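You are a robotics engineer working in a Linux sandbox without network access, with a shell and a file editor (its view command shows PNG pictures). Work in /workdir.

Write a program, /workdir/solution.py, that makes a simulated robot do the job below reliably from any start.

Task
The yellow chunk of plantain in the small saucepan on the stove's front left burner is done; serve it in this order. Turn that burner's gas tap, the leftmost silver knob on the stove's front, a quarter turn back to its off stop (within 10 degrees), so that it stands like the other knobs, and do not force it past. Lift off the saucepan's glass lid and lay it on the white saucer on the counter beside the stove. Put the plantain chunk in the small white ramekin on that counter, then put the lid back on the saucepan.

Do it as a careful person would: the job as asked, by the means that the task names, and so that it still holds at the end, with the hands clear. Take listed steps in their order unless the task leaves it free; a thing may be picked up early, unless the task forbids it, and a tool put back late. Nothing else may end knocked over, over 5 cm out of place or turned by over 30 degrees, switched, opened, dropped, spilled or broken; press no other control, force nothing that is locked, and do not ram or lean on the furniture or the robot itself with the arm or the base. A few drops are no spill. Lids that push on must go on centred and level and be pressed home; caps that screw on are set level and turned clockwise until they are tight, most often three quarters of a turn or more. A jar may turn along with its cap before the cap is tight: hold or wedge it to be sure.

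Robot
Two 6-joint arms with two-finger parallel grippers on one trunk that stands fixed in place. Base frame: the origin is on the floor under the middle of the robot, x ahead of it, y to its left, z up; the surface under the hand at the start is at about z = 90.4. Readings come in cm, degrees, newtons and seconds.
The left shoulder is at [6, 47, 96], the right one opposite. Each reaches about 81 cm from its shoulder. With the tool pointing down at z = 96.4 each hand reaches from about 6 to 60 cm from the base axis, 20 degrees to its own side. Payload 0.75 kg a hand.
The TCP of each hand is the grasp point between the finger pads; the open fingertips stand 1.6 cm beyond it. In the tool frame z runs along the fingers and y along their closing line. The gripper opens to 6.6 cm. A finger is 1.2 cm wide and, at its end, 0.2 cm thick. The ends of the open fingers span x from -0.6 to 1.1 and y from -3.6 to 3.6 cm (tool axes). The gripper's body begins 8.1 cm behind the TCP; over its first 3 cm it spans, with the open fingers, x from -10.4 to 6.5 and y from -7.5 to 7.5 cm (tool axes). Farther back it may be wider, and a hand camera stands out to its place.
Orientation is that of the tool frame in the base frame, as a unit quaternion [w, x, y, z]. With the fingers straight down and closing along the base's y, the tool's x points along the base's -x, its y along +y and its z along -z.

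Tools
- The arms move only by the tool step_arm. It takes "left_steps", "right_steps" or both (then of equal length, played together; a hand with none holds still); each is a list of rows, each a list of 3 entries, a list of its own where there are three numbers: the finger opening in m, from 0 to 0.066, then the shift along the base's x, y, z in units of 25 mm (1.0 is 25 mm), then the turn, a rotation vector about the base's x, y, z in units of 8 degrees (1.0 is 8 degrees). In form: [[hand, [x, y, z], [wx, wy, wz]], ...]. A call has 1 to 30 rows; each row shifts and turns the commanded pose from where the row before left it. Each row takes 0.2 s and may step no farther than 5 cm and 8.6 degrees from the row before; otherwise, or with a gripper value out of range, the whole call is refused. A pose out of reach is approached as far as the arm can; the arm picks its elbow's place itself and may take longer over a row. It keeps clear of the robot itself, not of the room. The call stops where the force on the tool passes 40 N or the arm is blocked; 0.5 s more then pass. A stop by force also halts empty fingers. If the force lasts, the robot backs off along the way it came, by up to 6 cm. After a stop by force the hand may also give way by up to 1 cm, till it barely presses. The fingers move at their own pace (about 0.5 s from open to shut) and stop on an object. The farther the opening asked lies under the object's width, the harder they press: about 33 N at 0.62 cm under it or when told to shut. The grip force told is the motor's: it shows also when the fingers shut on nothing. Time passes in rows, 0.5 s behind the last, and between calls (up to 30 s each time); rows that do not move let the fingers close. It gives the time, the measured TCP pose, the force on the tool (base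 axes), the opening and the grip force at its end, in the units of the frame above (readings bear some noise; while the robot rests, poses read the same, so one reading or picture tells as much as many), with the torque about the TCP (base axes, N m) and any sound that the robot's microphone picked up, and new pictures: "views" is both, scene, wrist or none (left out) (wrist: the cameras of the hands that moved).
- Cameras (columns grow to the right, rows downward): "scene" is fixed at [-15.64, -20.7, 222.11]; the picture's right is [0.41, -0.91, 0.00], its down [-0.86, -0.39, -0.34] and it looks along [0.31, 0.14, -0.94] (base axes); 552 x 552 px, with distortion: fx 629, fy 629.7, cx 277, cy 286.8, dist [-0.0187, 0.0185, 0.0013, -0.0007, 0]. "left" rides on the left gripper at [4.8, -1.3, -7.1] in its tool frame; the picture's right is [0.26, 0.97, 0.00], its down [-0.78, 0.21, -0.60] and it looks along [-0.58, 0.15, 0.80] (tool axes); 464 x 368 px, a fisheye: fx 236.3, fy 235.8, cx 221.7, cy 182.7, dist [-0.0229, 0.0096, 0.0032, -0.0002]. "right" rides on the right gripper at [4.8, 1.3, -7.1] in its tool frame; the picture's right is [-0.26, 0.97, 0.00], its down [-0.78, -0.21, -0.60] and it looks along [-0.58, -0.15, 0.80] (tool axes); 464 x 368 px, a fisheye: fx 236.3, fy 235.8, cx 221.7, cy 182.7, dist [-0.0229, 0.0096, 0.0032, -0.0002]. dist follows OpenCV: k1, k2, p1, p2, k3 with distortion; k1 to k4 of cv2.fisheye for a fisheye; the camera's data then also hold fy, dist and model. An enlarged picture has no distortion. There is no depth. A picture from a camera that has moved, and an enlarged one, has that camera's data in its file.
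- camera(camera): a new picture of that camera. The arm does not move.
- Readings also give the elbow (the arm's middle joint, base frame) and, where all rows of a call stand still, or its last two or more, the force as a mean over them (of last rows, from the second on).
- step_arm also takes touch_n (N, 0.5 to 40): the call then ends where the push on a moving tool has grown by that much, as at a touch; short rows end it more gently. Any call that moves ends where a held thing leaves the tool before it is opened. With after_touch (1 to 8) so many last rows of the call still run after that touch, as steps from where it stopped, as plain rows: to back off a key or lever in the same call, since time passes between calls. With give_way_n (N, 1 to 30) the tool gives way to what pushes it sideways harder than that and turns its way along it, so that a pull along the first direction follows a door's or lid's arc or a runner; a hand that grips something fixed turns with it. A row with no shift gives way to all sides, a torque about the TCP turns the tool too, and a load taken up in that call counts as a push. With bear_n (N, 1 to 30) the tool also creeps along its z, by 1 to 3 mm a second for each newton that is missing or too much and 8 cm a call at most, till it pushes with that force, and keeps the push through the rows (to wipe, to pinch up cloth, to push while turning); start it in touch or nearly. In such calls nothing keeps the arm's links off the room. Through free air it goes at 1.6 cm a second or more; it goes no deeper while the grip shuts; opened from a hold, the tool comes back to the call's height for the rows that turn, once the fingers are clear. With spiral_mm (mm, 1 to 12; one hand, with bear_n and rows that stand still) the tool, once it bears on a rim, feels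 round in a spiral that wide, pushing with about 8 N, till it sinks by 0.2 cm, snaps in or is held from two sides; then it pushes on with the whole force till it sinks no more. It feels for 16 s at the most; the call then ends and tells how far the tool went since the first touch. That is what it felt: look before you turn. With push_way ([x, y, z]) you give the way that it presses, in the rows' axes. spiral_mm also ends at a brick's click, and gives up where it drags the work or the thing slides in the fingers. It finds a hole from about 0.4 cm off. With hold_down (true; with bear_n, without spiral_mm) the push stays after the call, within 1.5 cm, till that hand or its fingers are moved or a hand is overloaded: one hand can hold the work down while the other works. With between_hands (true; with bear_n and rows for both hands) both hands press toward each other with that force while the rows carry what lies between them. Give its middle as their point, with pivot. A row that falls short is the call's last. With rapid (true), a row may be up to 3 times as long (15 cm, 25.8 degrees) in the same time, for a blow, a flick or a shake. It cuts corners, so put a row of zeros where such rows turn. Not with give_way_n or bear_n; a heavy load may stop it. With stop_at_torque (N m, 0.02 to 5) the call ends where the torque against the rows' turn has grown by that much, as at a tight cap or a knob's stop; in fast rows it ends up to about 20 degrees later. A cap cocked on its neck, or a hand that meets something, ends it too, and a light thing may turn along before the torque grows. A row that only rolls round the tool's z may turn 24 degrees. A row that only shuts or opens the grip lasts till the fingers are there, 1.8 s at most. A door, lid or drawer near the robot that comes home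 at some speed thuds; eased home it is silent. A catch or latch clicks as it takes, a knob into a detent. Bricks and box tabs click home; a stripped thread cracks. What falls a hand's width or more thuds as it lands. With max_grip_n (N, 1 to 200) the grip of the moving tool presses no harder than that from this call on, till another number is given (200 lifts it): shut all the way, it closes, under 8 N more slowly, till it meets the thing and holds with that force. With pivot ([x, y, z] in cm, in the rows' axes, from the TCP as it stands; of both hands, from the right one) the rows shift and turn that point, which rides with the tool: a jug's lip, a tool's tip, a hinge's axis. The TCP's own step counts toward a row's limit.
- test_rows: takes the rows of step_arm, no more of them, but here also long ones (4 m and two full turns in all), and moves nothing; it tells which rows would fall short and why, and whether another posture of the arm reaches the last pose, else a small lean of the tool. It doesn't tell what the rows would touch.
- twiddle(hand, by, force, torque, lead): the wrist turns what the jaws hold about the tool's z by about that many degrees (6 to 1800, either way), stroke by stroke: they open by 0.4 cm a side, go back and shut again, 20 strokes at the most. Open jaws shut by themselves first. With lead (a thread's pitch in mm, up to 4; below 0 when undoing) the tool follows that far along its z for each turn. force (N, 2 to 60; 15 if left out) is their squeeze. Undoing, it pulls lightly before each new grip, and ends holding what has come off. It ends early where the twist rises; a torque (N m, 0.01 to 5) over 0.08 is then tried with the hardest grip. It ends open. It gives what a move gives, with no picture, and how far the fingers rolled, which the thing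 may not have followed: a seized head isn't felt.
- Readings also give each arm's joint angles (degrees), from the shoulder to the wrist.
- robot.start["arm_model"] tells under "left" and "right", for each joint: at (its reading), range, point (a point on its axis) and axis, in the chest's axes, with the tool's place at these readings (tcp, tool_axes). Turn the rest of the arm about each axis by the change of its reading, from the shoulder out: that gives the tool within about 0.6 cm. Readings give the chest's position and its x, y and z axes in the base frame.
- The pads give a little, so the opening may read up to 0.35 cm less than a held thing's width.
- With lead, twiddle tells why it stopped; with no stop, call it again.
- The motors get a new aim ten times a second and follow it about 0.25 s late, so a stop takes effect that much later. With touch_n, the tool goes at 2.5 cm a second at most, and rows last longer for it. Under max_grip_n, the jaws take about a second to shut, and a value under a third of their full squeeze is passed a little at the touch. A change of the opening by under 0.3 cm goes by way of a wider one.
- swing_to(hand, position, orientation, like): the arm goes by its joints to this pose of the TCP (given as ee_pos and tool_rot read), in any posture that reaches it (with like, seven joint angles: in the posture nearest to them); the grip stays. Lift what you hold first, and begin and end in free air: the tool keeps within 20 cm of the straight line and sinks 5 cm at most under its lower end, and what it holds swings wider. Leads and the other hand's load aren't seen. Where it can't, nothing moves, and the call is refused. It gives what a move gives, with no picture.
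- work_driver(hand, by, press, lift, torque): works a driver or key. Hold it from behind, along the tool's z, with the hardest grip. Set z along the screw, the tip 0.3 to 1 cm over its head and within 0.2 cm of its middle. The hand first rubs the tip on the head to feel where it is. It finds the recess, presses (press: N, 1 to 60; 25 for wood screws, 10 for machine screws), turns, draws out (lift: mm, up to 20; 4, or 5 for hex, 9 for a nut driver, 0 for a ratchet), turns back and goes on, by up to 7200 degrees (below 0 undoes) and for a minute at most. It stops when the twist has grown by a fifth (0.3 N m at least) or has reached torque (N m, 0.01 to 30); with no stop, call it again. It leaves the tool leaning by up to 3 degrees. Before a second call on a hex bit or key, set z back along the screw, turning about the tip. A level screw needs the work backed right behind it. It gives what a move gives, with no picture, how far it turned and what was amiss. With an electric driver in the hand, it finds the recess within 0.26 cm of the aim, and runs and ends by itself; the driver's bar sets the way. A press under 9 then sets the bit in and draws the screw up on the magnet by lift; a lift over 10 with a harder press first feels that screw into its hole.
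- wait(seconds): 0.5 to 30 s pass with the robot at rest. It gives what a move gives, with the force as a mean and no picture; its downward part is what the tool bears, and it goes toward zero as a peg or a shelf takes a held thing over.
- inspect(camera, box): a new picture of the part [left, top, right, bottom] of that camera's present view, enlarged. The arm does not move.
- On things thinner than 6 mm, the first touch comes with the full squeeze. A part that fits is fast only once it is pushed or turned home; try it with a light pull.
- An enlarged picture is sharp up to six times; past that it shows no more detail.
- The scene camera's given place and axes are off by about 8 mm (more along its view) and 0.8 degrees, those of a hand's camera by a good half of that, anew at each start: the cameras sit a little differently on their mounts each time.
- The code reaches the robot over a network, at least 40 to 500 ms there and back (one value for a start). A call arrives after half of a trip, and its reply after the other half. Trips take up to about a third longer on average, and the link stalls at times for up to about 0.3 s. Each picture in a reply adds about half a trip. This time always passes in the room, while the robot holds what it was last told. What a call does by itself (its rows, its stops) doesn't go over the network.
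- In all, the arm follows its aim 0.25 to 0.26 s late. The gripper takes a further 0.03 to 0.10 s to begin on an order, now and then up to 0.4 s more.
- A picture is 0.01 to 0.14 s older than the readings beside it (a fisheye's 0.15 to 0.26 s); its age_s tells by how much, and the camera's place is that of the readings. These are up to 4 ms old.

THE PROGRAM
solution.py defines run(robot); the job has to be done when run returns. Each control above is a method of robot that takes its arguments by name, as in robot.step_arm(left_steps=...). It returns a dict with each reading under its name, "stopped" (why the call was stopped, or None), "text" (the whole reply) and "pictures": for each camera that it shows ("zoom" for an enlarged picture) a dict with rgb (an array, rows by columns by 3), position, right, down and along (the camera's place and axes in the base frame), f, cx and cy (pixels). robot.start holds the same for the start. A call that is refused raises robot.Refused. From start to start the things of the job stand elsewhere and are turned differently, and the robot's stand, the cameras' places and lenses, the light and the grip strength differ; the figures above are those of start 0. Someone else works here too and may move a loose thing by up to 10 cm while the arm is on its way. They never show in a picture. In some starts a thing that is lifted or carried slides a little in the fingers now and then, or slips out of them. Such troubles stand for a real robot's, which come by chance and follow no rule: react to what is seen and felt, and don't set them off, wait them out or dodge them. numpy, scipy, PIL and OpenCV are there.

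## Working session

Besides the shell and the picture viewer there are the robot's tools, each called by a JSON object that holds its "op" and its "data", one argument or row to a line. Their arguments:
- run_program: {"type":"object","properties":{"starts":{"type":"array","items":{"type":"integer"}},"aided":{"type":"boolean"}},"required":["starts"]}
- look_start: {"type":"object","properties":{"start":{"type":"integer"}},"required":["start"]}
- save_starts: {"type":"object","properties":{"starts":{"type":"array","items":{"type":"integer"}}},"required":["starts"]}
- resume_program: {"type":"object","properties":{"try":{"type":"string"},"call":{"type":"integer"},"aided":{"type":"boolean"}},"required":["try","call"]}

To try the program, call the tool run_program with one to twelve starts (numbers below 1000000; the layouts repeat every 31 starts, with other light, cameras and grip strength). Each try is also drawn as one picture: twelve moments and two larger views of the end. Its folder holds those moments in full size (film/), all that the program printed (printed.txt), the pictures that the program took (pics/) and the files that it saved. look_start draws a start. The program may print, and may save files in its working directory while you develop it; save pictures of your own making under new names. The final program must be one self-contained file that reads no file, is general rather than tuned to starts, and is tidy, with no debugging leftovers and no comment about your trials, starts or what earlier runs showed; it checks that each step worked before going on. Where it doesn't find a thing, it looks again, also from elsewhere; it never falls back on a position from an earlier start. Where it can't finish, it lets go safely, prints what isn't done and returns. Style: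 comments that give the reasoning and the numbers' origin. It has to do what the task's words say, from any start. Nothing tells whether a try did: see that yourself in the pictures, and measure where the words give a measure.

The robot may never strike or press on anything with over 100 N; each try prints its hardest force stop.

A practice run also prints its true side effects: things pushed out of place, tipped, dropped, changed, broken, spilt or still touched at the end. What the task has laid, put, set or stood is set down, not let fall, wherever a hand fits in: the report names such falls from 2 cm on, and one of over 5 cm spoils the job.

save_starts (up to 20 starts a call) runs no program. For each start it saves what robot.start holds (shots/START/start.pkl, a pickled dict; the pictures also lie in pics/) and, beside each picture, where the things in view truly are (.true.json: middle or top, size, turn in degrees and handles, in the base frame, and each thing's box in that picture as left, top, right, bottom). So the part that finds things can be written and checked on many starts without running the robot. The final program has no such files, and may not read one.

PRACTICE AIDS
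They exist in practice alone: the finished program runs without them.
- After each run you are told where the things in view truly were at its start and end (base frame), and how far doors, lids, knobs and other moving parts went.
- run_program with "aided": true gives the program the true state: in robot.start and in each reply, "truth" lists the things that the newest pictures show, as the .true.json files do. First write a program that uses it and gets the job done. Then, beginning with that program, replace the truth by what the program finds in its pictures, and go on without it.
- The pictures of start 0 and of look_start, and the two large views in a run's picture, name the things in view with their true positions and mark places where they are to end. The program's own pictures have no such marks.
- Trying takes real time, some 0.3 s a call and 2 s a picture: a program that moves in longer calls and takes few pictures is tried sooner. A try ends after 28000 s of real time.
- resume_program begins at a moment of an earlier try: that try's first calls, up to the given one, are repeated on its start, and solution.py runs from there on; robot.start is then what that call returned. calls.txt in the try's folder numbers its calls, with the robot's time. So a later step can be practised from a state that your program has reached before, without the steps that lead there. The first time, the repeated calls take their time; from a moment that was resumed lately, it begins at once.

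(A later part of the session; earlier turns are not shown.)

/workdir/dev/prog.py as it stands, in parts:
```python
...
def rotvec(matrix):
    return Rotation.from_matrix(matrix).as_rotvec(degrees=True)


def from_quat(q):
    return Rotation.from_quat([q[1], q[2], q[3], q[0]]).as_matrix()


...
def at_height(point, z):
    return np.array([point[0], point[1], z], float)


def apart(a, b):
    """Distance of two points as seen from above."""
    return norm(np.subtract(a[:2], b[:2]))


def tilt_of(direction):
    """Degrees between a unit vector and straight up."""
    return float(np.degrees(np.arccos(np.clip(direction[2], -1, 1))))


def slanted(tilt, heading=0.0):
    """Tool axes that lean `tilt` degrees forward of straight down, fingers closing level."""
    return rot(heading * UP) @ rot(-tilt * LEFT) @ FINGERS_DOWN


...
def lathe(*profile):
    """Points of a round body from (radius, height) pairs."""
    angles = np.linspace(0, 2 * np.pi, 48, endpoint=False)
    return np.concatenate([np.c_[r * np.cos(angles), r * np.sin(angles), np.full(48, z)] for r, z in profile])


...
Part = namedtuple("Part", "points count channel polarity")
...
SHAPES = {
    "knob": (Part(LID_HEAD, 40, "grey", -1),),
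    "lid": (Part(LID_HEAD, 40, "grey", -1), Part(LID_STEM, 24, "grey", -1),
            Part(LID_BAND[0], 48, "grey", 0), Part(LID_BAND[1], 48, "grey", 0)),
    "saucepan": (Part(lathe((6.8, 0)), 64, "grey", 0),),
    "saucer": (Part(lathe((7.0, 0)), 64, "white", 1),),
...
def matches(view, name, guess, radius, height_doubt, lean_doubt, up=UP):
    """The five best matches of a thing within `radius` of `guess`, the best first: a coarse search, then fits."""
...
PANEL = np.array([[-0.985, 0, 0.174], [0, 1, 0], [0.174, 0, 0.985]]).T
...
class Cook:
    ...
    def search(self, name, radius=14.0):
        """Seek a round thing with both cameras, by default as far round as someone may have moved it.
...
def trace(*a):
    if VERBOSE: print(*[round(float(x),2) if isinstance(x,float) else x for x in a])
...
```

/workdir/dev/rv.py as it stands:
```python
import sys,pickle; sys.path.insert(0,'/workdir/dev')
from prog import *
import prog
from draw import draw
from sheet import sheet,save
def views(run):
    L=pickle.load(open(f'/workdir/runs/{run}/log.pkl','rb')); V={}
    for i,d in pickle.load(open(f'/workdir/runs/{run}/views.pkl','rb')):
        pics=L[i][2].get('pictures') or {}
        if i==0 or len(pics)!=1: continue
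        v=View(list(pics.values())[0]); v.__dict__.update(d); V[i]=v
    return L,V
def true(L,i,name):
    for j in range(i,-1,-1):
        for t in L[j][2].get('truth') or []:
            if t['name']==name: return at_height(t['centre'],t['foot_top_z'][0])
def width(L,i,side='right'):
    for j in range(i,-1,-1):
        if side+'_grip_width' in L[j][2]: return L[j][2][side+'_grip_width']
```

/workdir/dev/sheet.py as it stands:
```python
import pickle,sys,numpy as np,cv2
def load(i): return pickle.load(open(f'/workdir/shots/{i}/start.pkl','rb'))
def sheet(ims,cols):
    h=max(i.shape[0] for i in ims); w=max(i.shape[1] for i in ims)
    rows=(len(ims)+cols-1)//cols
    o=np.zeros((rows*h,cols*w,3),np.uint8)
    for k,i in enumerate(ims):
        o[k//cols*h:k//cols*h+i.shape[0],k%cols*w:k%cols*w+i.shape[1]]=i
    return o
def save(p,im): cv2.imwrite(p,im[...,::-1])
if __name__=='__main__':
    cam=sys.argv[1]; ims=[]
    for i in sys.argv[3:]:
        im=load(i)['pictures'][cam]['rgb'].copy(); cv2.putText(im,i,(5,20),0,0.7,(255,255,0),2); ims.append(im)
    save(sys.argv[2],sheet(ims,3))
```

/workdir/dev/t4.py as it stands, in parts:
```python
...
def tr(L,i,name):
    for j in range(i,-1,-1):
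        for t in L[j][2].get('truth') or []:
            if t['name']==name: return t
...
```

View /workdir/runs/013_start15/film.png

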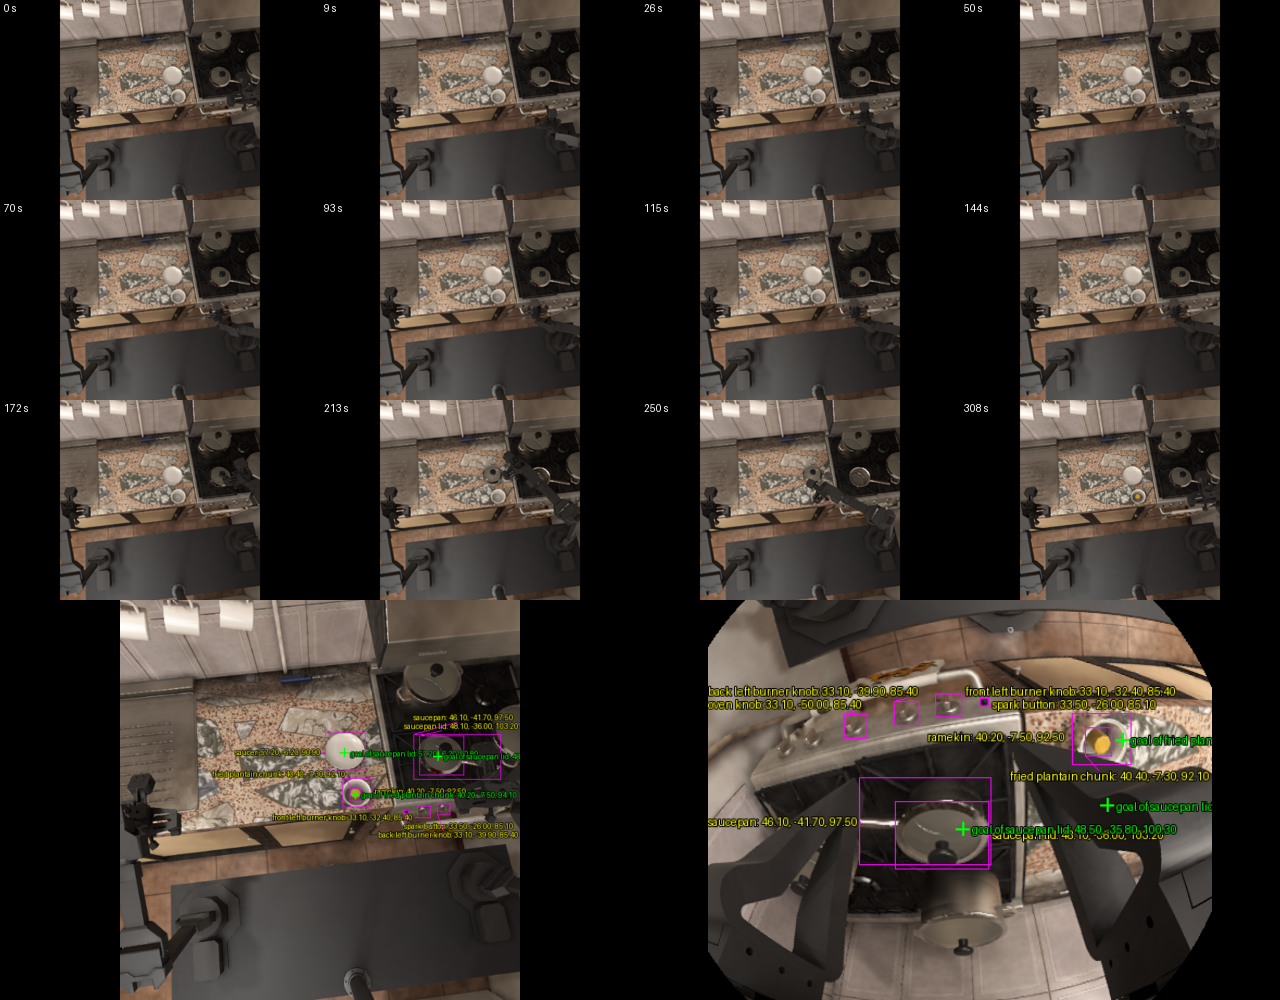

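```bash
cd /workdir; grep -E "there|twist|mount" runs/013_start15/trace.txt; cd dev; cat lg.py | head -30; python3 lg.py rows 013_start15 24 64 | cut -c1-200; python3 - <<'E'
from t4 import *
L,V=views('013_start15')
for i in (24,29,31,33,35,38,43,45,47,48,51,56,58,60,61,64,114):
    t=tr(L,i,'front left burner knob'); print(i,{k:v for k,v in t.items() if k in('centre','joint','value','at','turned','angle')} )
print(tr(L,24,'front left burner knob'))
print(tr(L,219,'saucepan lid')); print(tr(L,0,'saucepan lid'))
E
```

```text
#10 mount right [ 0.15  0.75 -0.03] 0.75
#31 there True [0.15 0.2  0.03] 3.39
#33 twist 1.04
#44 there True [ 0.04 -0.06 -0.04] 3.34
#46 twist 1.05
#57 there True [ 0.03  0.01 -0.02] 3.38
#59 twist 1.08
#70 there True [0.02 0.14 0.06] 3.42
#72 twist 1.07
#83 there True [ 0.11  0.17 -0.01] 3.38
#85 twist 1.04
#107 there True [0.23 0.15 0.16] 3.40
#109 twist 1.07
import sys,pickle; sys.path.insert(0,'/workdir/dev')
import numpy as np,cv2,glob
from sheet import sheet,save
np.set_printoptions(precision=2,suppress=True,linewidth=200)
def log(run): return pickle.load(open(f'/workdir/runs/{run}/log.pkl','rb'))
def rows(run,a=0,b=999):
    for i,(n,k,r,who) in enumerate(log(run)):
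        if not a<=i<=b or n not in('step_arm',): continue
        h='right' if 'right_steps' in k else 'left';S=k[h+'_steps'];d=np.sum([s[1] for s in S],0)*2.5;w=np.sum([s[2] for s in S],0)*8
        print(i,h[0],'>'.join(who.split('>')[-4:-1]).replace('>shift','').replace('>play',''),'d',d,'w%.0f'%np.linalg.norm(w),'p',r[h+'_ee_pos'],'F',r[h+'_wrist_force'],'g',r[h+'_grip_width'],r[h+'_grasp_force'],(r['stopped'] or '')[:60])
def pics(run,idx=None,cols=4,scale=1.0,out='/workdir/dev/a.png'):
    ims=[]
    for i,(n,k,r,who) in enumerate(log(run)):
        if idx and i not in idx: continue
        for c,p in (r.get('pictures') or {}).items():
            im=cv2.resize(p['rgb'],None,fx=scale,fy=scale,interpolation=cv2.INTER_AREA);cv2.putText(im,f'{i} '+'>'.join(who.split('>')[-3:-1]),(5,15),0,0.45,(255,255,0),1);ims.append(im)
    save(out,sheet(ims,cols))
if __name__=='__main__':
    if sys.argv[1]=='rows': rows(sys.argv[2],*map(int,sys.argv[3:]))
    else: pics(sys.argv[2],[int(x) for x in sys.argv[5:]],int(sys.argv[3]),float(sys.argv[4]))
25 r turn_off_tap>twist_tap>grip d [0. 0. 0.] w0 p [28.94, -32.41, 91.14] F [-1.6, -8.3, -1.6] g 3.39 0.0 
26 r reach_tap>go d [ 1.15  2.98 -0.92] w34 p [30.12, -29.35, 90.28] F [-4.1, -11.8, 0.8] g 3.39 0.1 
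28 r reach_tap>go d [ 1.31 -0.47 -0.92] w1 p [31.25, -29.79, 89.48] F [-5.6, -6.0, 3.8] g 3.39 0.0 
30 r reach_tap>close_in d [ 1.44 -0.76 -1.39] w1 p [32.92, -30.07, 88.4] F [-0.2, 4.5, 5.4] g 3.39 0.0 
31 r reach_tap>close_in d [-0.13 -0.27 -0.18] w0 p [32.84, -30.35, 88.12] F [0.3, 5.1, 5.4] g 3.39 0.2 
32 r turn_off_tap>twist_tap>grip d [0. 0. 0.] w0 p [32.79, -30.39, 88.05] F [-1.7, 4.1, 4.5] g 0.9 17.0 
33 r turn_off_tap>twist_tap d [0. 0. 0.] w42 p [32.63, -31.95, 88.05] F [-5.1, 9.0, 3.2] g 1.04 16.5 
34 r turn_off_tap>twist_tap>grip d [0. 0. 0.] w0 p [32.62, -31.97, 88.03] F [-1.7, -1.4, -1.5] g 3.08 0.1 
35 r turn_off_tap>twist_tap d [-3.21 -0.4   3.81] w0 p [29.82, -32.51, 91.99] F [10.6, 7.1, -4.3] g 3.08 0.0 
36 r close_tap>turn_off_tap>grip d [0. 0. 0.] w0 p [29.73, -32.56, 92.01] F [6.9, 6.5, -2.8] g 6.52 0.0 
37 r turn_off_tap>go d [-0.44  0.79 -0.59] w8 p [29.04, -32.15, 91.39] F [-4.9, -10.4, -1.7] g 6.52 0.1 
39 r turn_off_tap>twist_tap>grip d [0. 0. 0.] w0 p [29.09, -32.07, 91.44] F [-3.4, -1.9, -0.4] g 3.34 0.0 
40 r reach_tap>go d [ 1.08  1.   -0.7 ] w13 p [30.18, -31.08, 90.76] F [-3.3, -11.6, -0.6] g 3.34 0.1 
42 r reach_tap>go d [ 1.24 -0.15 -1.1 ] w1 p [31.29, -31.14, 89.8] F [-7.3, -5.6, 2.3] g 3.34 0.1 
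44 r reach_tap>close_in d [ 1.37 -0.33 -1.57] w1 p [32.7, -31.53, 88.19] F [-7.6, -5.3, 3.1] g 3.34 0.1 
45 r turn_off_tap>twist_tap>grip d [0. 0. 0.] w0 p [32.71, -31.31, 88.14] F [-6.1, -2.2, 2.3] g 0.91 14.0 
46 r turn_off_tap>twist_tap d [0. 0. 0.] w21 p [32.64, -31.98, 87.91] F [-5.4, 6.4, -0.8] g 1.05 15.2 
47 r turn_off_tap>twist_tap>grip d [0. 0. 0.] w0 p [32.57, -32.23, 87.86] F [-5.9, 2.9, 0.8] g 2.89 0.1 
48 r turn_off_tap>twist_tap d [-3.18 -0.38  3.84] w0 p [29.89, -32.38, 92.04] F [10.2, 8.1, -3.5] g 2.96 0.2 
49 r close_tap>turn_off_tap>grip d [0. 0. 0.] w0 p [29.86, -32.42, 92.02] F [7.9, 6.2, -2.7] g 6.57 0.0 
50 r turn_off_tap>go d [-0.66  0.49 -0.78] w8 p [28.86, -32.28, 91.31] F [-4.5, -10.2, -0.9] g 6.57 0.0 
52 r turn_off_tap>twist_tap>grip d [0. 0. 0.] w0 p [28.93, -32.2, 91.3] F [-3.3, -2.5, -0.2] g 3.38 0.0 
53 r reach_tap>go d [ 1.3   1.03 -0.48] w12 p [30.22, -31.23, 90.74] F [-4.0, -12.1, -1.7] g 3.38 0.1 
55 r reach_tap>go d [ 1.21 -0.06 -1.08] w1 p [31.34, -31.26, 89.76] F [-7.9, -7.1, 1.7] g 3.38 0.0 
57 r reach_tap>close_in d [ 1.38 -0.23 -1.53] w1 p [32.75, -31.48, 88.21] F [-9.4, -6.7, 2.8] g 3.38 0.0 
58 r turn_off_tap>twist_tap>grip d [0. 0. 0.] w0 p [32.76, -31.35, 88.26] F [-9.5, -5.8, 5.2] g 0.92 16.0 
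59 r turn_off_tap>twist_tap d [0. 0. 0.] w20 p [32.66, -32.01, 88.04] F [-13.7, 2.1, 8.8] g 1.08 15.5 
60 r turn_off_tap>twist_tap>grip d [0. 0. 0.] w0 p [32.6, -32.04, 87.98] F [-0.7, -0.1, -1.8] g 2.98 0.1 
61 r turn_off_tap>twist_tap d [-3.21 -0.44  3.81] w0 p [29.87, -32.31, 91.91] F [11.6, 7.5, -3.0] g 2.98 0.0 
62 r close_tap>turn_off_tap>grip d [0. 0. 0.] w0 p [29.79, -32.32, 91.9] F [5.4, 10.6, -1.8] g 6.57 0.1 
63 r turn_off_tap>go d [-0.53  0.39 -0.66] w8 p [29.03, -32.36, 91.32] F [-4.8, -11.2, -2.6] g 6.57 0.0 
24 {'centre': [33.1, -32.4, 85.4]}
29 {'centre': [33.1, -32.4, 85.4]}
31 {'centre': [33.1, -32.4, 85.4]}
33 {'centre': [33.1, -32.4, 85.4]}
35 {'centre': [33.1, -32.4, 85.4]}
38 {'centre': [33.1, -32.4, 85.4]}
43 {'centre': [33.1, -32.4, 85.4]}
45 {'centre': [33.1, -32.4, 85.4]}
47 {'centre': [33.1, -32.4, 85.4]}
48 {'centre': [33.1, -32.4, 85.4]}
51 {'centre': [33.1, -32.4, 85.4]}
56 {'centre': [33.1, -32.4, 85.4]}
58 {'centre': [33.1, -32.4, 85.4]}
60 {'centre': [33.1, -32.4, 85.4]}
61 {'centre': [33.1, -32.4, 85.4]}
64 {'centre': [33.1, -32.4, 85.4]}
114 {'centre': [33.1, -32.4, 85.4]}
{'name': 'front left burner knob', 'centre': [33.1, -32.4, 85.4], 'handles': [[32.2, -32.4, 85.5]], 'moves': 'turns', 'axis': [-0.99, 0.0, 0.17], 'pivot': [34.0, -32.4, 85.2], 'now': 34.1, 'shut_open': [0.0, 160.0]}
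{'name': 'saucepan lid', 'centre': [48.1, -36.0, 103.2], 'size': [13.8, 13.8, 5.5], 'yaw': -88.0, 'tilt': 4, 'foot_top_z': [99.9, 106.5], 'handles': [[48.2, -36.0, 105.3]]}
{'name': 'saucepan lid', 'centre': [48.5, -35.8, 103.0], 'size': [13.8, 13.8, 5.5], 'yaw': -90.0, 'tilt': 0, 'foot_top_z': [100.3, 105.8], 'handles': [[48.5, -35.8, 105.1]]}
```

```bash
cd /workdir/dev; python3 - <<'E'
from t4 import *
L,V=views('013_start15')
for i in range(24,115):
    r=L[i][2]
    t=[t for t in (r.get('truth') or []) if t['name']=='front left burner knob']
    if L[i][0]=='step_arm' and 'twist' in L[i][3]:
        ax=from_quat(r['right_tool_rot']); print(i,t[0]['now'] if t else None,L[i][3].split('>')[-3:-1],r['right_ee_pos'],r['right_grip_width'],'roll',rotvec(ax@slanted(40).T)@PANEL, r['right_moment'])
E
python3 lg.py pics 013_start15 4 1.0 29 38 41 43 51 56 105 114
```

```text
25 34.1 ['twist_tap', 'grip'] [28.94, -32.41, 91.14] 3.39 roll [ 2.13 -0.96  0.49] [0.3, 0.11, 0.24]
26 34.1 ['go', 'shift'] [30.12, -29.35, 90.28] 3.39 roll [35.82 -0.95  1.65] [0.29, 0.11, 0.3]
28 34.1 ['go', 'shift'] [31.25, -29.79, 89.48] 3.39 roll [36.84 -1.29  1.07] [-0.27, -0.07, -0.28]
30 34.1 ['close_in', 'shift'] [32.92, -30.07, 88.4] 3.39 roll [35.71 -1.65  1.29] [-0.28, -0.05, -0.29]
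31 34.1 ['close_in', 'shift'] [32.84, -30.35, 88.12] 3.39 roll [35.77 -1.54  1.39] [-0.26, -0.07, -0.28]
32 34.6 ['twist_tap', 'grip'] [32.79, -30.39, 88.05] 0.9 roll [35.73 -1.69  1.03] [-0.06, -0.14, -0.34]
33 -0.0 ['twist_tap', 'shift'] [32.63, -31.95, 88.05] 1.04 roll [-4.76 -1.37  1.16] [-0.62, -0.01, -0.24]
34 12.5 ['twist_tap', 'grip'] [32.62, -31.97, 88.03] 3.08 roll [-4.81 -1.37  1.06] [-0.02, -0.09, 0.0]
35 12.5 ['twist_tap', 'shift'] [29.82, -32.51, 91.99] 3.08 roll [-6.17 -1.41 -0.14] [0.24, -0.04, 0.34]
39 12.5 ['twist_tap', 'grip'] [29.09, -32.07, 91.44] 3.34 roll [ 1.48 -1.58  0.73] [-0.18, 0.02, -0.29]
40 12.5 ['go', 'shift'] [30.18, -31.08, 90.76] 3.34 roll [14.69 -1.21  1.07] [0.31, 0.02, 0.31]
42 12.5 ['go', 'shift'] [31.29, -31.14, 89.8] 3.34 roll [14.79 -1.68  1.01] [-0.25, -0.03, -0.29]
44 12.5 ['close_in', 'shift'] [32.7, -31.53, 88.19] 3.34 roll [14.5  -1.43  0.52] [-0.25, -0.09, -0.28]
45 12.4 ['twist_tap', 'grip'] [32.71, -31.31, 88.14] 0.91 roll [14.15 -1.43  0.59] [-0.12, 0.01, -0.03]
46 -0.0 ['twist_tap', 'shift'] [32.64, -31.98, 87.91] 1.05 roll [-4.87 -0.9   0.96] [-0.64, -0.18, -0.1]
47 11.0 ['twist_tap', 'grip'] [32.57, -32.23, 87.86] 2.89 roll [-5.6  -0.9  -0.07] [-0.26, -0.01, -0.22]
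48 11.6 ['twist_tap', 'shift'] [29.89, -32.38, 92.04] 2.96 roll [-6.17 -1.41 -0.14] [0.28, -0.04, 0.32]
52 11.6 ['twist_tap', 'grip'] [28.93, -32.2, 91.3] 3.38 roll [ 1.52 -1.33  0.58] [-0.14, 0.04, -0.29]
53 11.6 ['go', 'shift'] [30.22, -31.23, 90.74] 3.38 roll [13.45 -1.28  0.99] [0.36, 0.2, 0.12]
55 11.6 ['go', 'shift'] [31.34, -31.26, 89.76] 3.38 roll [14.36 -1.79  0.73] [-0.22, -0.03, -0.29]
57 11.6 ['close_in', 'shift'] [32.75, -31.48, 88.21] 3.38 roll [13.53 -0.66  0.68] [-0.26, -0.05, -0.32]
58 12.2 ['twist_tap', 'grip'] [32.76, -31.35, 88.26] 0.92 roll [13.32 -0.88  0.79] [0.08, 0.1, 0.34]
59 -0.0 ['twist_tap', 'shift'] [32.66, -32.01, 88.04] 1.08 roll [-5.64 -0.79  1.01] [-0.7, 0.03, -0.26]
60 13.3 ['twist_tap', 'grip'] [32.6, -32.04, 87.98] 2.98 roll [-5.68 -0.79  1.17] [-0.05, -0.07, -0.01]
61 13.3 ['twist_tap', 'shift'] [29.87, -32.31, 91.91] 2.98 roll [-6.94 -0.68 -0.09] [0.25, -0.01, 0.27]
65 13.3 ['twist_tap', 'grip'] [29.03, -32.21, 91.34] 3.42 roll [ 1.21 -0.96  0.49] [0.07, 0.11, -0.05]
66 13.3 ['go', 'shift'] [30.27, -31.24, 90.74] 3.42 roll [15.14 -1.21  0.94] [0.26, 0.08, 0.27]
68 13.3 ['go', 'shift'] [31.27, -31.29, 89.75] 3.42 roll [15.55 -1.62  0.71] [-0.24, -0.01, -0.3]
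70 13.3 ['close_in', 'shift'] [32.64, -31.31, 88.26] 3.42 roll [15.13 -1.83  0.68] [-0.24, -0.06, -0.33]
71 13.8 ['twist_tap', 'grip'] [32.73, -31.26, 88.18] 0.88 roll [15.19 -1.72  0.78] [-0.02, 0.09, 0.16]
72 -0.0 ['twist_tap', 'shift'] [32.65, -31.94, 87.98] 1.07 roll [-4.77 -1.62  0.9 ] [-0.72, -0.04, -0.31]
73 14.3 ['twist_tap', 'grip'] [32.62, -32.0, 87.93] 3.06 roll [-4.67 -1.62  0.85] [-0.05, 0.03, -0.13]
74 14.3 ['twist_tap', 'shift'] [29.77, -32.22, 91.94] 3.06 roll [-6.28 -1.66 -0.08] [0.21, 0.0, 0.27]
78 14.3 ['twist_tap', 'grip'] [29.04, -32.23, 91.35] 3.38 roll [ 1.58 -2.09  0.68] [0.28, 0.14, 0.24]
79 14.3 ['go', 'shift'] [30.2, -31.07, 90.74] 3.38 roll [16.49 -1.19  0.71] [0.26, 0.1, 0.23]
81 14.3 ['go', 'shift'] [31.3, -31.0, 89.77] 3.38 roll [16.33 -1.91  0.66] [-0.24, -0.02, -0.29]
83 14.3 ['close_in', 'shift'] [32.73, -31.21, 88.24] 3.38 roll [15.93 -1.66  0.89] [-0.28, -0.11, -0.22]
84 15.0 ['twist_tap', 'grip'] [32.76, -31.21, 88.21] 0.91 roll [16.19 -1.51  1.14] [-0.3, -0.29, -0.07]
85 -0.0 ['twist_tap', 'shift'] [32.68, -31.99, 88.0] 1.04 roll [-5.   -1.26  1.43] [-0.67, -0.14, -0.19]
86 13.7 ['twist_tap', 'grip'] [32.58, -32.16, 87.88] 2.87 roll [-5.56 -1.04  0.7 ] [-0.23, -0.06, -0.26]
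87 14.4 ['twist_tap', 'shift'] [29.82, -32.39, 91.82] 2.96 roll [-6.03 -1.3   0.57] [0.24, -0.01, 0.35]
100 14.4 ['twist_tap', 'grip'] [27.28, -32.19, 93.33] 3.4 roll [ 1.49 -2.56  0.06] [0.16, -0.07, 0.22]
101 14.4 ['go', 'shift'] [29.97, -31.32, 90.53] 3.4 roll [16.76 -1.7   0.95] [0.1, 0.08, -0.11]
102 14.4 ['go', 'shift'] [30.3, -30.99, 90.7] 3.4 roll [16.88 -2.06  1.15] [0.28, 0.25, 0.14]
104 14.4 ['go', 'shift'] [31.47, -31.08, 89.78] 3.4 roll [17.08 -1.8   0.36] [-0.25, -0.03, -0.32]
106 14.4 ['close_in', 'shift'] [32.83, -31.16, 88.41] 3.4 roll [16.26 -1.76  0.56] [-0.27, -0.04, -0.32]
107 14.4 ['close_in', 'shift'] [32.88, -31.14, 88.44] 3.4 roll [15.67 -1.98  0.24] [-0.23, -0.05, -0.29]
108 18.8 ['twist_tap', 'grip'] [32.79, -31.06, 88.48] 0.97 roll [16.3  -2.02  1.08] [0.17, 0.19, 0.22]
109 -0.0 ['twist_tap', 'shift'] [32.65, -32.01, 88.29] 1.07 roll [-5.92 -1.77  1.44] [-0.53, -0.09, -0.18]
110 0.0 ['twist_tap', 'grip'] [32.67, -31.93, 88.29] 2.99 roll [-6.06 -1.88  1.65] [0.06, 0.04, -0.11]
111 0.0 ['twist_tap', 'shift'] [29.67, -32.5, 91.91] 2.99 roll [-6.88 -1.77  0.  ] [0.23, -0.04, 0.31]
```

View /workdir/dev/a.png

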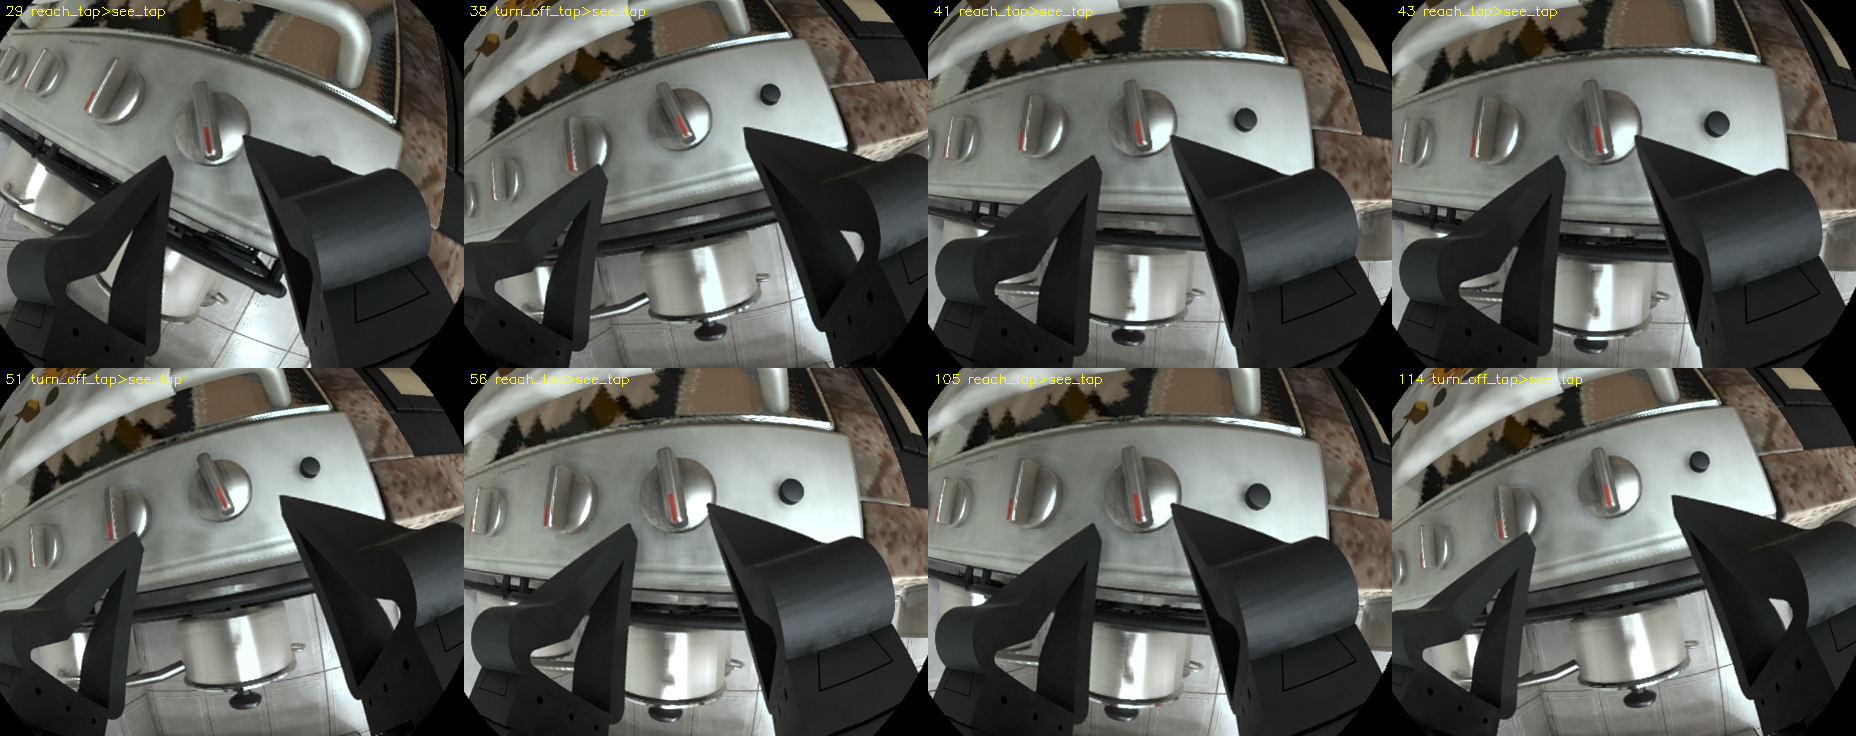

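```bash
cd /workdir/dev; grep -E "sight saucepan|held|over seat|on seat|laid|sight lid" ../runs/013_start15/trace.txt | cut -c1-150 | sed -n '2,9p;20,60p'; cat > t15.py <<'E'
# is the seat remembered from the first lift better than the sight of the rim?
from t4 import *
import glob,os
for run in sorted(os.path.basename(p) for p in glob.glob('../runs/01[123]_*')):
    L,V=views(run); T=open(f'../runs/{run}/trace.txt').read()
    pan=np.array(tr(L,0,'saucepan lid')['centre'])
    held=[int(m[1]) for m in re.finditer(r'#(\d+) held',T)]
    out=[]
    for i in held:
        t=tr(L,i,'saucepan lid'); c=np.array(t['centre'])
        if apart(c,pan)>1.5 or c[2]-pan[2]>4 or L[i][1].get('camera')!='right': continue
        v=V[i]; free=v.free.copy(); v.free[:]=cv2.circle(0*v.free,tuple(int(c) for c in v.centre),245,1,-1)
        s=matches(v,'lid',v.tcp,0.8,0.5,4.0)[0]
        h=np.array(t['handles'][0])
        print(run,i,'knob err',s.pos-h,'band err',s.pos-1.95*s.up-c,'true off',c-pan,'tilt',t['tilt'],'seen %.1f'%tilt_of(s.up))
    t=tr(L,len(L)-1,'saucepan lid'); print('   end',np.array(t['centre'])-pan,t['tilt'],re.findall(r'laid saucepan.*',T))
E
python3 t15.py
```

```text
#122 sight lid 3.00 [ 48.32 -36.26 104.56] lean [2.07 0.95] 0.52 moved [-0.94 -0.85 -0.4 ]
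#124 sight lid 3.00 [ 48.64 -35.96 104.7 ] lean [0.15 0.02] 0.48 moved [ 0.02  0.16 -0.05]
#126 sight lid 3.00 [ 48.64 -35.81 104.69] lean [0.17 0.15] 0.43 moved [-0.02  0.15 -0.02]
#131 held [-0.08 -0.04 -0.05] lean [ 0.56 -0.45] 0.29 3.88
#138 held [-0.1   0.06 -0.14] lean [ 0.29 -0.94] 0.39 3.88
#140 held [-0.12 -0.02 -0.13] lean [ 1.61 -0.97] 0.35 3.88
#142 held [-0.13  0.11 -0.09] lean [-1.81  2.1 ] 0.34 3.88
#144 held [-0.13 -0.03 -0.16] lean [ 1.59 -1.95] 0.32 3.88
#206 sight saucepan 3.00 [ 47.76 -35.84 101.47] lean [1.39 0.77] 0.44 moved [-0.67  0.59  0.46]
#208 held [ 0.06 -0.02  0.02] lean [-0.29  0.21] 0.35 3.88
#208 sight saucepan 0.80 [ 47.9  -35.7  101.39] lean [0.93 1.44] 0.45 moved [ 0.14  0.14 -0.08]
#210 held [ 0.05 -0.03  0.02] lean [-1.06 -0.18] 0.36 3.88
#210 sight saucepan 0.80 [ 47.86 -36.03 101.08] lean [-0.54 -0.26] 0.41 moved [-0.05 -0.32 -0.31]
#212 held [ 0.06 -0.04  0.02] lean [ 0.37 -0.47] 0.38 3.88
#213 over seat [-0.01 -0.05 -0.02]
#214 on seat [ 0.13 -0.03  0.35]
#219 sight lid 3.00 [ 48.29 -36.26 104.96] lean [2.62 1.32] 0.46 moved [ 0.31 -0.21 -0.37]
#219 laid saucepan [ 0.44 -0.24 -0.02] [2.62 1.32]
011_start0 48 knob err [-0.04  0.1   0.15] band err [-0.04  0.11  0.3 ] true off [0. 0. 0.] tilt 0 seen 0.3
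011_start0 130 knob err [-0.14  0.16  0.25] band err [-0.13  0.17  0.3 ] true off [-0.4  0.7  2.5] tilt 2 seen 0.5
   end [-0.2  0.   0. ] 0 ['laid saucepan [-0.05 -0.07  0.18] [ 0.78 -0.33]']
011_start22 52 knob err [-0.11  0.51 -0.17] band err [-0.11  0.5  -0.02] true off [ 0.1 -0.1  0. ] tilt 0 seen 0.2
011_start22 214 knob err [-0.05  0.41 -0.11] band err [-0.06  0.32 -0.06] true off [-0.9  0.8  2.9] tilt 1 seen 0.3
   end [-0.4  0.   0.1] 1 ['laid saucepan [ 0.3  -0.42  0.02] [0.38 0.15]']
011_start9 48 knob err [0.02 0.   0.08] band err [ 0.01 -0.01  0.23] true off [-0.1  0.1  0. ] tilt 0 seen 0.3
011_start9 129 knob err [0.01 0.02 0.17] band err [-0.02  0.01  0.22] true off [-0.6  0.4  2.6] tilt 1 seen 0.8
   end [-0.3 -0.1  0.1] 1 ['laid saucepan [ 0.09 -0.21  0.11] [-0.39  0.99]']
012_start11 57 knob err [-0.2   0.04  0.4 ] band err [-0.23  0.03  0.55] true off [0.3 0.  2.5] tilt 0 seen 0.8
012_start11 219 knob err [-0.18  0.08  0.51] band err [-0.21  0.09  0.56] true off [-0.2  0.   2. ] tilt 0 seen 0.7
   end [-0.1 -0.1  0. ] 0 ['laid saucepan [-0.17  0.15  0.12] [-0.09 -0.27]']
012_start13 51 knob err [ 0.13 -0.09 -0.26] band err [ 0.13 -0.08 -0.11] true off [0.1 0.  2.8] tilt 0 seen 0.3
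   end [11.6 29.4 -8.9] 1 []
012_start2 49 knob err [-0.15  0.09 -0.02] band err [-0.16  0.08  0.13] true off [-0.1 -0.1  2.1] tilt 1 seen 0.4
012_start2 207 knob err [-0.16  0.02  0.03] band err [-0.15  0.03  0.18] true off [-0.1  0.   2.1] tilt 0 seen 0.4
   end [-0.2  0.   0. ] 0 ['laid saucepan [-0.12  0.06  0.23] [-0.19  0.19]']
012_start3 51 knob err [-0.19  0.18  0.32] band err [-0.2   0.17  0.47] true off [0.2 0.1 2.6] tilt 0 seen 0.5
012_start3 212 knob err [-0.17  0.17  0.4 ] band err [-0.18  0.2   0.45] true off [-0.2 -0.1  2.2] tilt 1 seen 0.7
   end [-0.1 -0.3  0.1] 1 ['laid saucepan [-0.04 -0.29  0.22] [-0.06  1.3 ]']
012_start5 70 knob err [ 0.22 -0.21 -0.4 ] band err [ 0.18 -0.22 -0.25] true off [0.1 0.  2.6] tilt 1 seen 1.0
012_start5 231 knob err [ 0.18 -0.2  -0.29] band err [ 0.19 -0.19 -0.24] true off [-0.2  0.1  2.3] tilt 0 seen 0.3
   end [-0.2  0.1  0.1] 1 ['laid saucepan [0.01 0.06 0.04] [-0.23 -0.37]']
012_start6 51 knob err [-0.15 -0.22 -0.13] band err [-0.06 -0.24 -0.08] true off [-0.2 -0.2  2.3] tilt 1 seen 0.5
012_start6 208 knob err [-0.09 -0.21 -0.2 ] band err [-0.09 -0.21 -0.05] true off [-0.9  0.   4. ] tilt 1 seen 0.2
012_start6 210 knob err [-0.13 -0.28 -0.17] band err [-0.11 -0.27 -0.12] true off [-0.1  0.2  2.6] tilt 1 seen 0.7
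   end [0.  0.3 0. ] 0 ['laid saucepan [0.06 0.31 0.29] [ 0.25 -0.29]']
012_start7 50 knob err [-0.11 -0.07  0.21] band err [-0.14  0.01  0.26] true off [-0.1  0.   2.2] tilt 1 seen 1.1
012_start7 131 knob err [-0.11 -0.1   0.23] band err [-0.11 -0.11  0.28] true off [-0.4  0.   2.3] tilt 0 seen 0.0
   end [-0.3  0.2  0.1] 1 ['laid saucepan [-0.16  0.24  0.1 ] [ 0.57 -0.04]']
012_start8 49 knob err [ 0.06 -0.1  -0.31] band err [ 0.12 -0.13 -0.15] true off [ 0.1 -0.2  2.6] tilt 1 seen 1.3
012_start8 129 knob err [ 0.12 -0.07 -0.24] band err [ 0.13 -0.06 -0.19] true off [-0.5  0.   2.3] tilt 1 seen 0.4
   end [-0.3  0.   0.1] 1 ['laid saucepan [-0.06 -0.2   0.09] [0.77 0.21]']
013_start14 55 knob err [-0.04 -0.06 -0.12] band err [-0.07 -0.07 -0.07] true off [0.2 0.  2.7] tilt 1 seen 1.0
013_start14 137 knob err [-0.02 -0.02 -0.01] band err [-0.02 -0.02  0.04] true off [-0.3  0.1  2.2] tilt 0 seen 0.1
   end [-0.3  0.1  0.1] 1 ['laid saucepan [-0.06  0.04  0.1 ] [0.47 0.09]']
013_start15 131 knob err [ 0.12  0.03 -0.39] band err [ 0.09  0.05 -0.34] true off [0.2 0.  2.7] tilt 0 seen 1.0
013_start15 212 knob err [ 0.13  0.07 -0.43] band err [ 0.11  0.09 -0.28] true off [-0.8  0.   2.5] tilt 0 seen 0.7
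   end [-0.4 -0.2  0.2] 4 ['laid saucepan [ 0.44 -0.24 -0.02] [2.62 1.32]']
013_start16 55 knob err [-0.15  0.47  0.3 ] band err [-0.15  0.47  0.35] true off [0.1 0.1 2.7] tilt 0 seen 0.1
013_start16 214 knob err [-0.12  0.48  0.21] band err [-0.11  0.49  0.36] true off [ 0.  -0.1  2.1] tilt 0 seen 0.4
   end [ 0.  -0.1  0. ] 0 ['laid saucepan [ 0.1  -0.09  0.17] [-0.49  0.2 ]']
```

```bash
cd /workdir/dev; cat > t16.py <<'E'
from t4 import *
import glob,os
rng=np.random.default_rng(0); D=[]
for run in sorted(os.path.basename(p) for p in glob.glob('../runs/01[123]_*')):
    L,V=views(run); T=open(f'../runs/{run}/trace.txt').read()
    pan=np.array(tr(L,0,'saucepan lid')['centre'])
    i=int(re.search(r'#(\d+) held',T)[1]); v=V[i]; v.free[:]=cv2.circle(0*v.free,tuple(int(c) for c in v.centre),245,1,-1)
    s=matches(v,'lid',v.tcp,0.8,0.5,4.0)[0]; e=s.pos-1.95*s.up-np.array(tr(L,i,'saucepan lid')['centre'])
    t=at_height(pan,101.05)+e
    for m in re.finditer(r'#(\d+) sight saucepan ',T):
        i=int(m[1])
        if i in V and V[i].tcp is not None and V[i].tcp[2]>107.5: D.append((V[i],t,'lay_lid' in L[i][3]))
print(len(D))
def torus(R,r,z): return lathe(*[(R+r*np.cos(a),z+r*np.sin(a)) for a in np.radians([-60,-30,0,30,60,90])])
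for lab,pts,pol in [('6.8',lathe((6.8,0)),0),('6.9 -.2',lathe((6.9,-0.2)),0),('6.6',lathe((6.6,0)),0),('6.4',lathe((6.4,0)),0),('6.25',lathe((6.25,0)),0),('torus',torus(6.55,.25,-.2),0),('6.8 +',lathe((6.8,0)),1),('6.25 -',lathe((6.25,0)),-0.0)]:
    SHAPES['saucepan']=(Part(pts,64,'grey',pol),); E=[]
    for v,t,lid in D:
        s=matches(v,'saucepan',t+np.r_[rng.uniform(-1,1,2),0],2.0,0.7,1.2)[0]; E.append(np.r_[s.pos-t,s.score,lid])
    E=np.array(E)
    for k in (0,1):
        F=E[E[:,4]==k]; print(lab,k,'mean',F[:,:4].mean(0),'sd',F[:,:3].std(0),'max %.2f'%np.hypot(F[:,0],F[:,1]).max(),'minscore %.2f'%F[:,3].min())
E
python3 t16.py
```

```text
61
6.8 0 mean [-0.03 -0.16 -0.16  0.58] sd [0.28 0.3  0.31] max 0.96 minscore 0.49
6.8 1 mean [-0.19 -0.04 -0.04  0.45] sd [0.25 0.18 0.18] max 0.92 minscore 0.25
6.9 -.2 0 mean [ 0.01 -0.1  -0.1   0.58] sd [0.28 0.32 0.27] max 1.04 minscore 0.49
6.9 -.2 1 mean [-0.06  0.02 -0.03  0.45] sd [0.26 0.17 0.19] max 0.85 minscore 0.24
6.6 0 mean [-0.24 -0.19  0.29  0.58] sd [0.21 0.28 0.27] max 0.78 minscore 0.51
6.6 1 mean [-0.36 -0.14  0.25  0.45] sd [0.29 0.19 0.28] max 0.81 minscore 0.24
6.4 0 mean [-0.21 -0.23  0.23  0.58] sd [0.3  0.31 0.59] max 0.83 minscore 0.52
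6.4 1 mean [-0.59 -0.2   0.63  0.45] sd [0.43 0.2  0.26] max 1.27 minscore 0.25
6.25 0 mean [-0.23 -0.1  -0.05  0.61] sd [0.29 0.27 0.69] max 1.03 minscore 0.52
6.25 1 mean [-0.74 -0.27  0.82  0.45] sd [0.47 0.24 0.38] max 1.42 minscore 0.25
torus 0 mean [-0.02 -0.18 -0.06  0.58] sd [0.28 0.27 0.38] max 0.96 minscore 0.49
torus 1 mean [-0.18 -0.04  0.06  0.45] sd [0.27 0.18 0.23] max 1.24 minscore 0.23
6.8 + 0 mean [ 0.01 -0.19 -0.21  0.49] sd [0.27 0.31 0.38] max 1.20 minscore 0.38
6.8 + 1 mean [-0.15 -0.1  -0.06  0.35] sd [0.44 0.27 0.32] max 1.26 minscore 0.11
6.25 - 0 mean [-0.26 -0.11  0.04  0.61] sd [0.32 0.26 0.73] max 1.03 minscore 0.52
6.25 - 1 mean [-0.65 -0.24  0.71  0.45] sd [0.49 0.22 0.49] max 1.42 minscore 0.27
```

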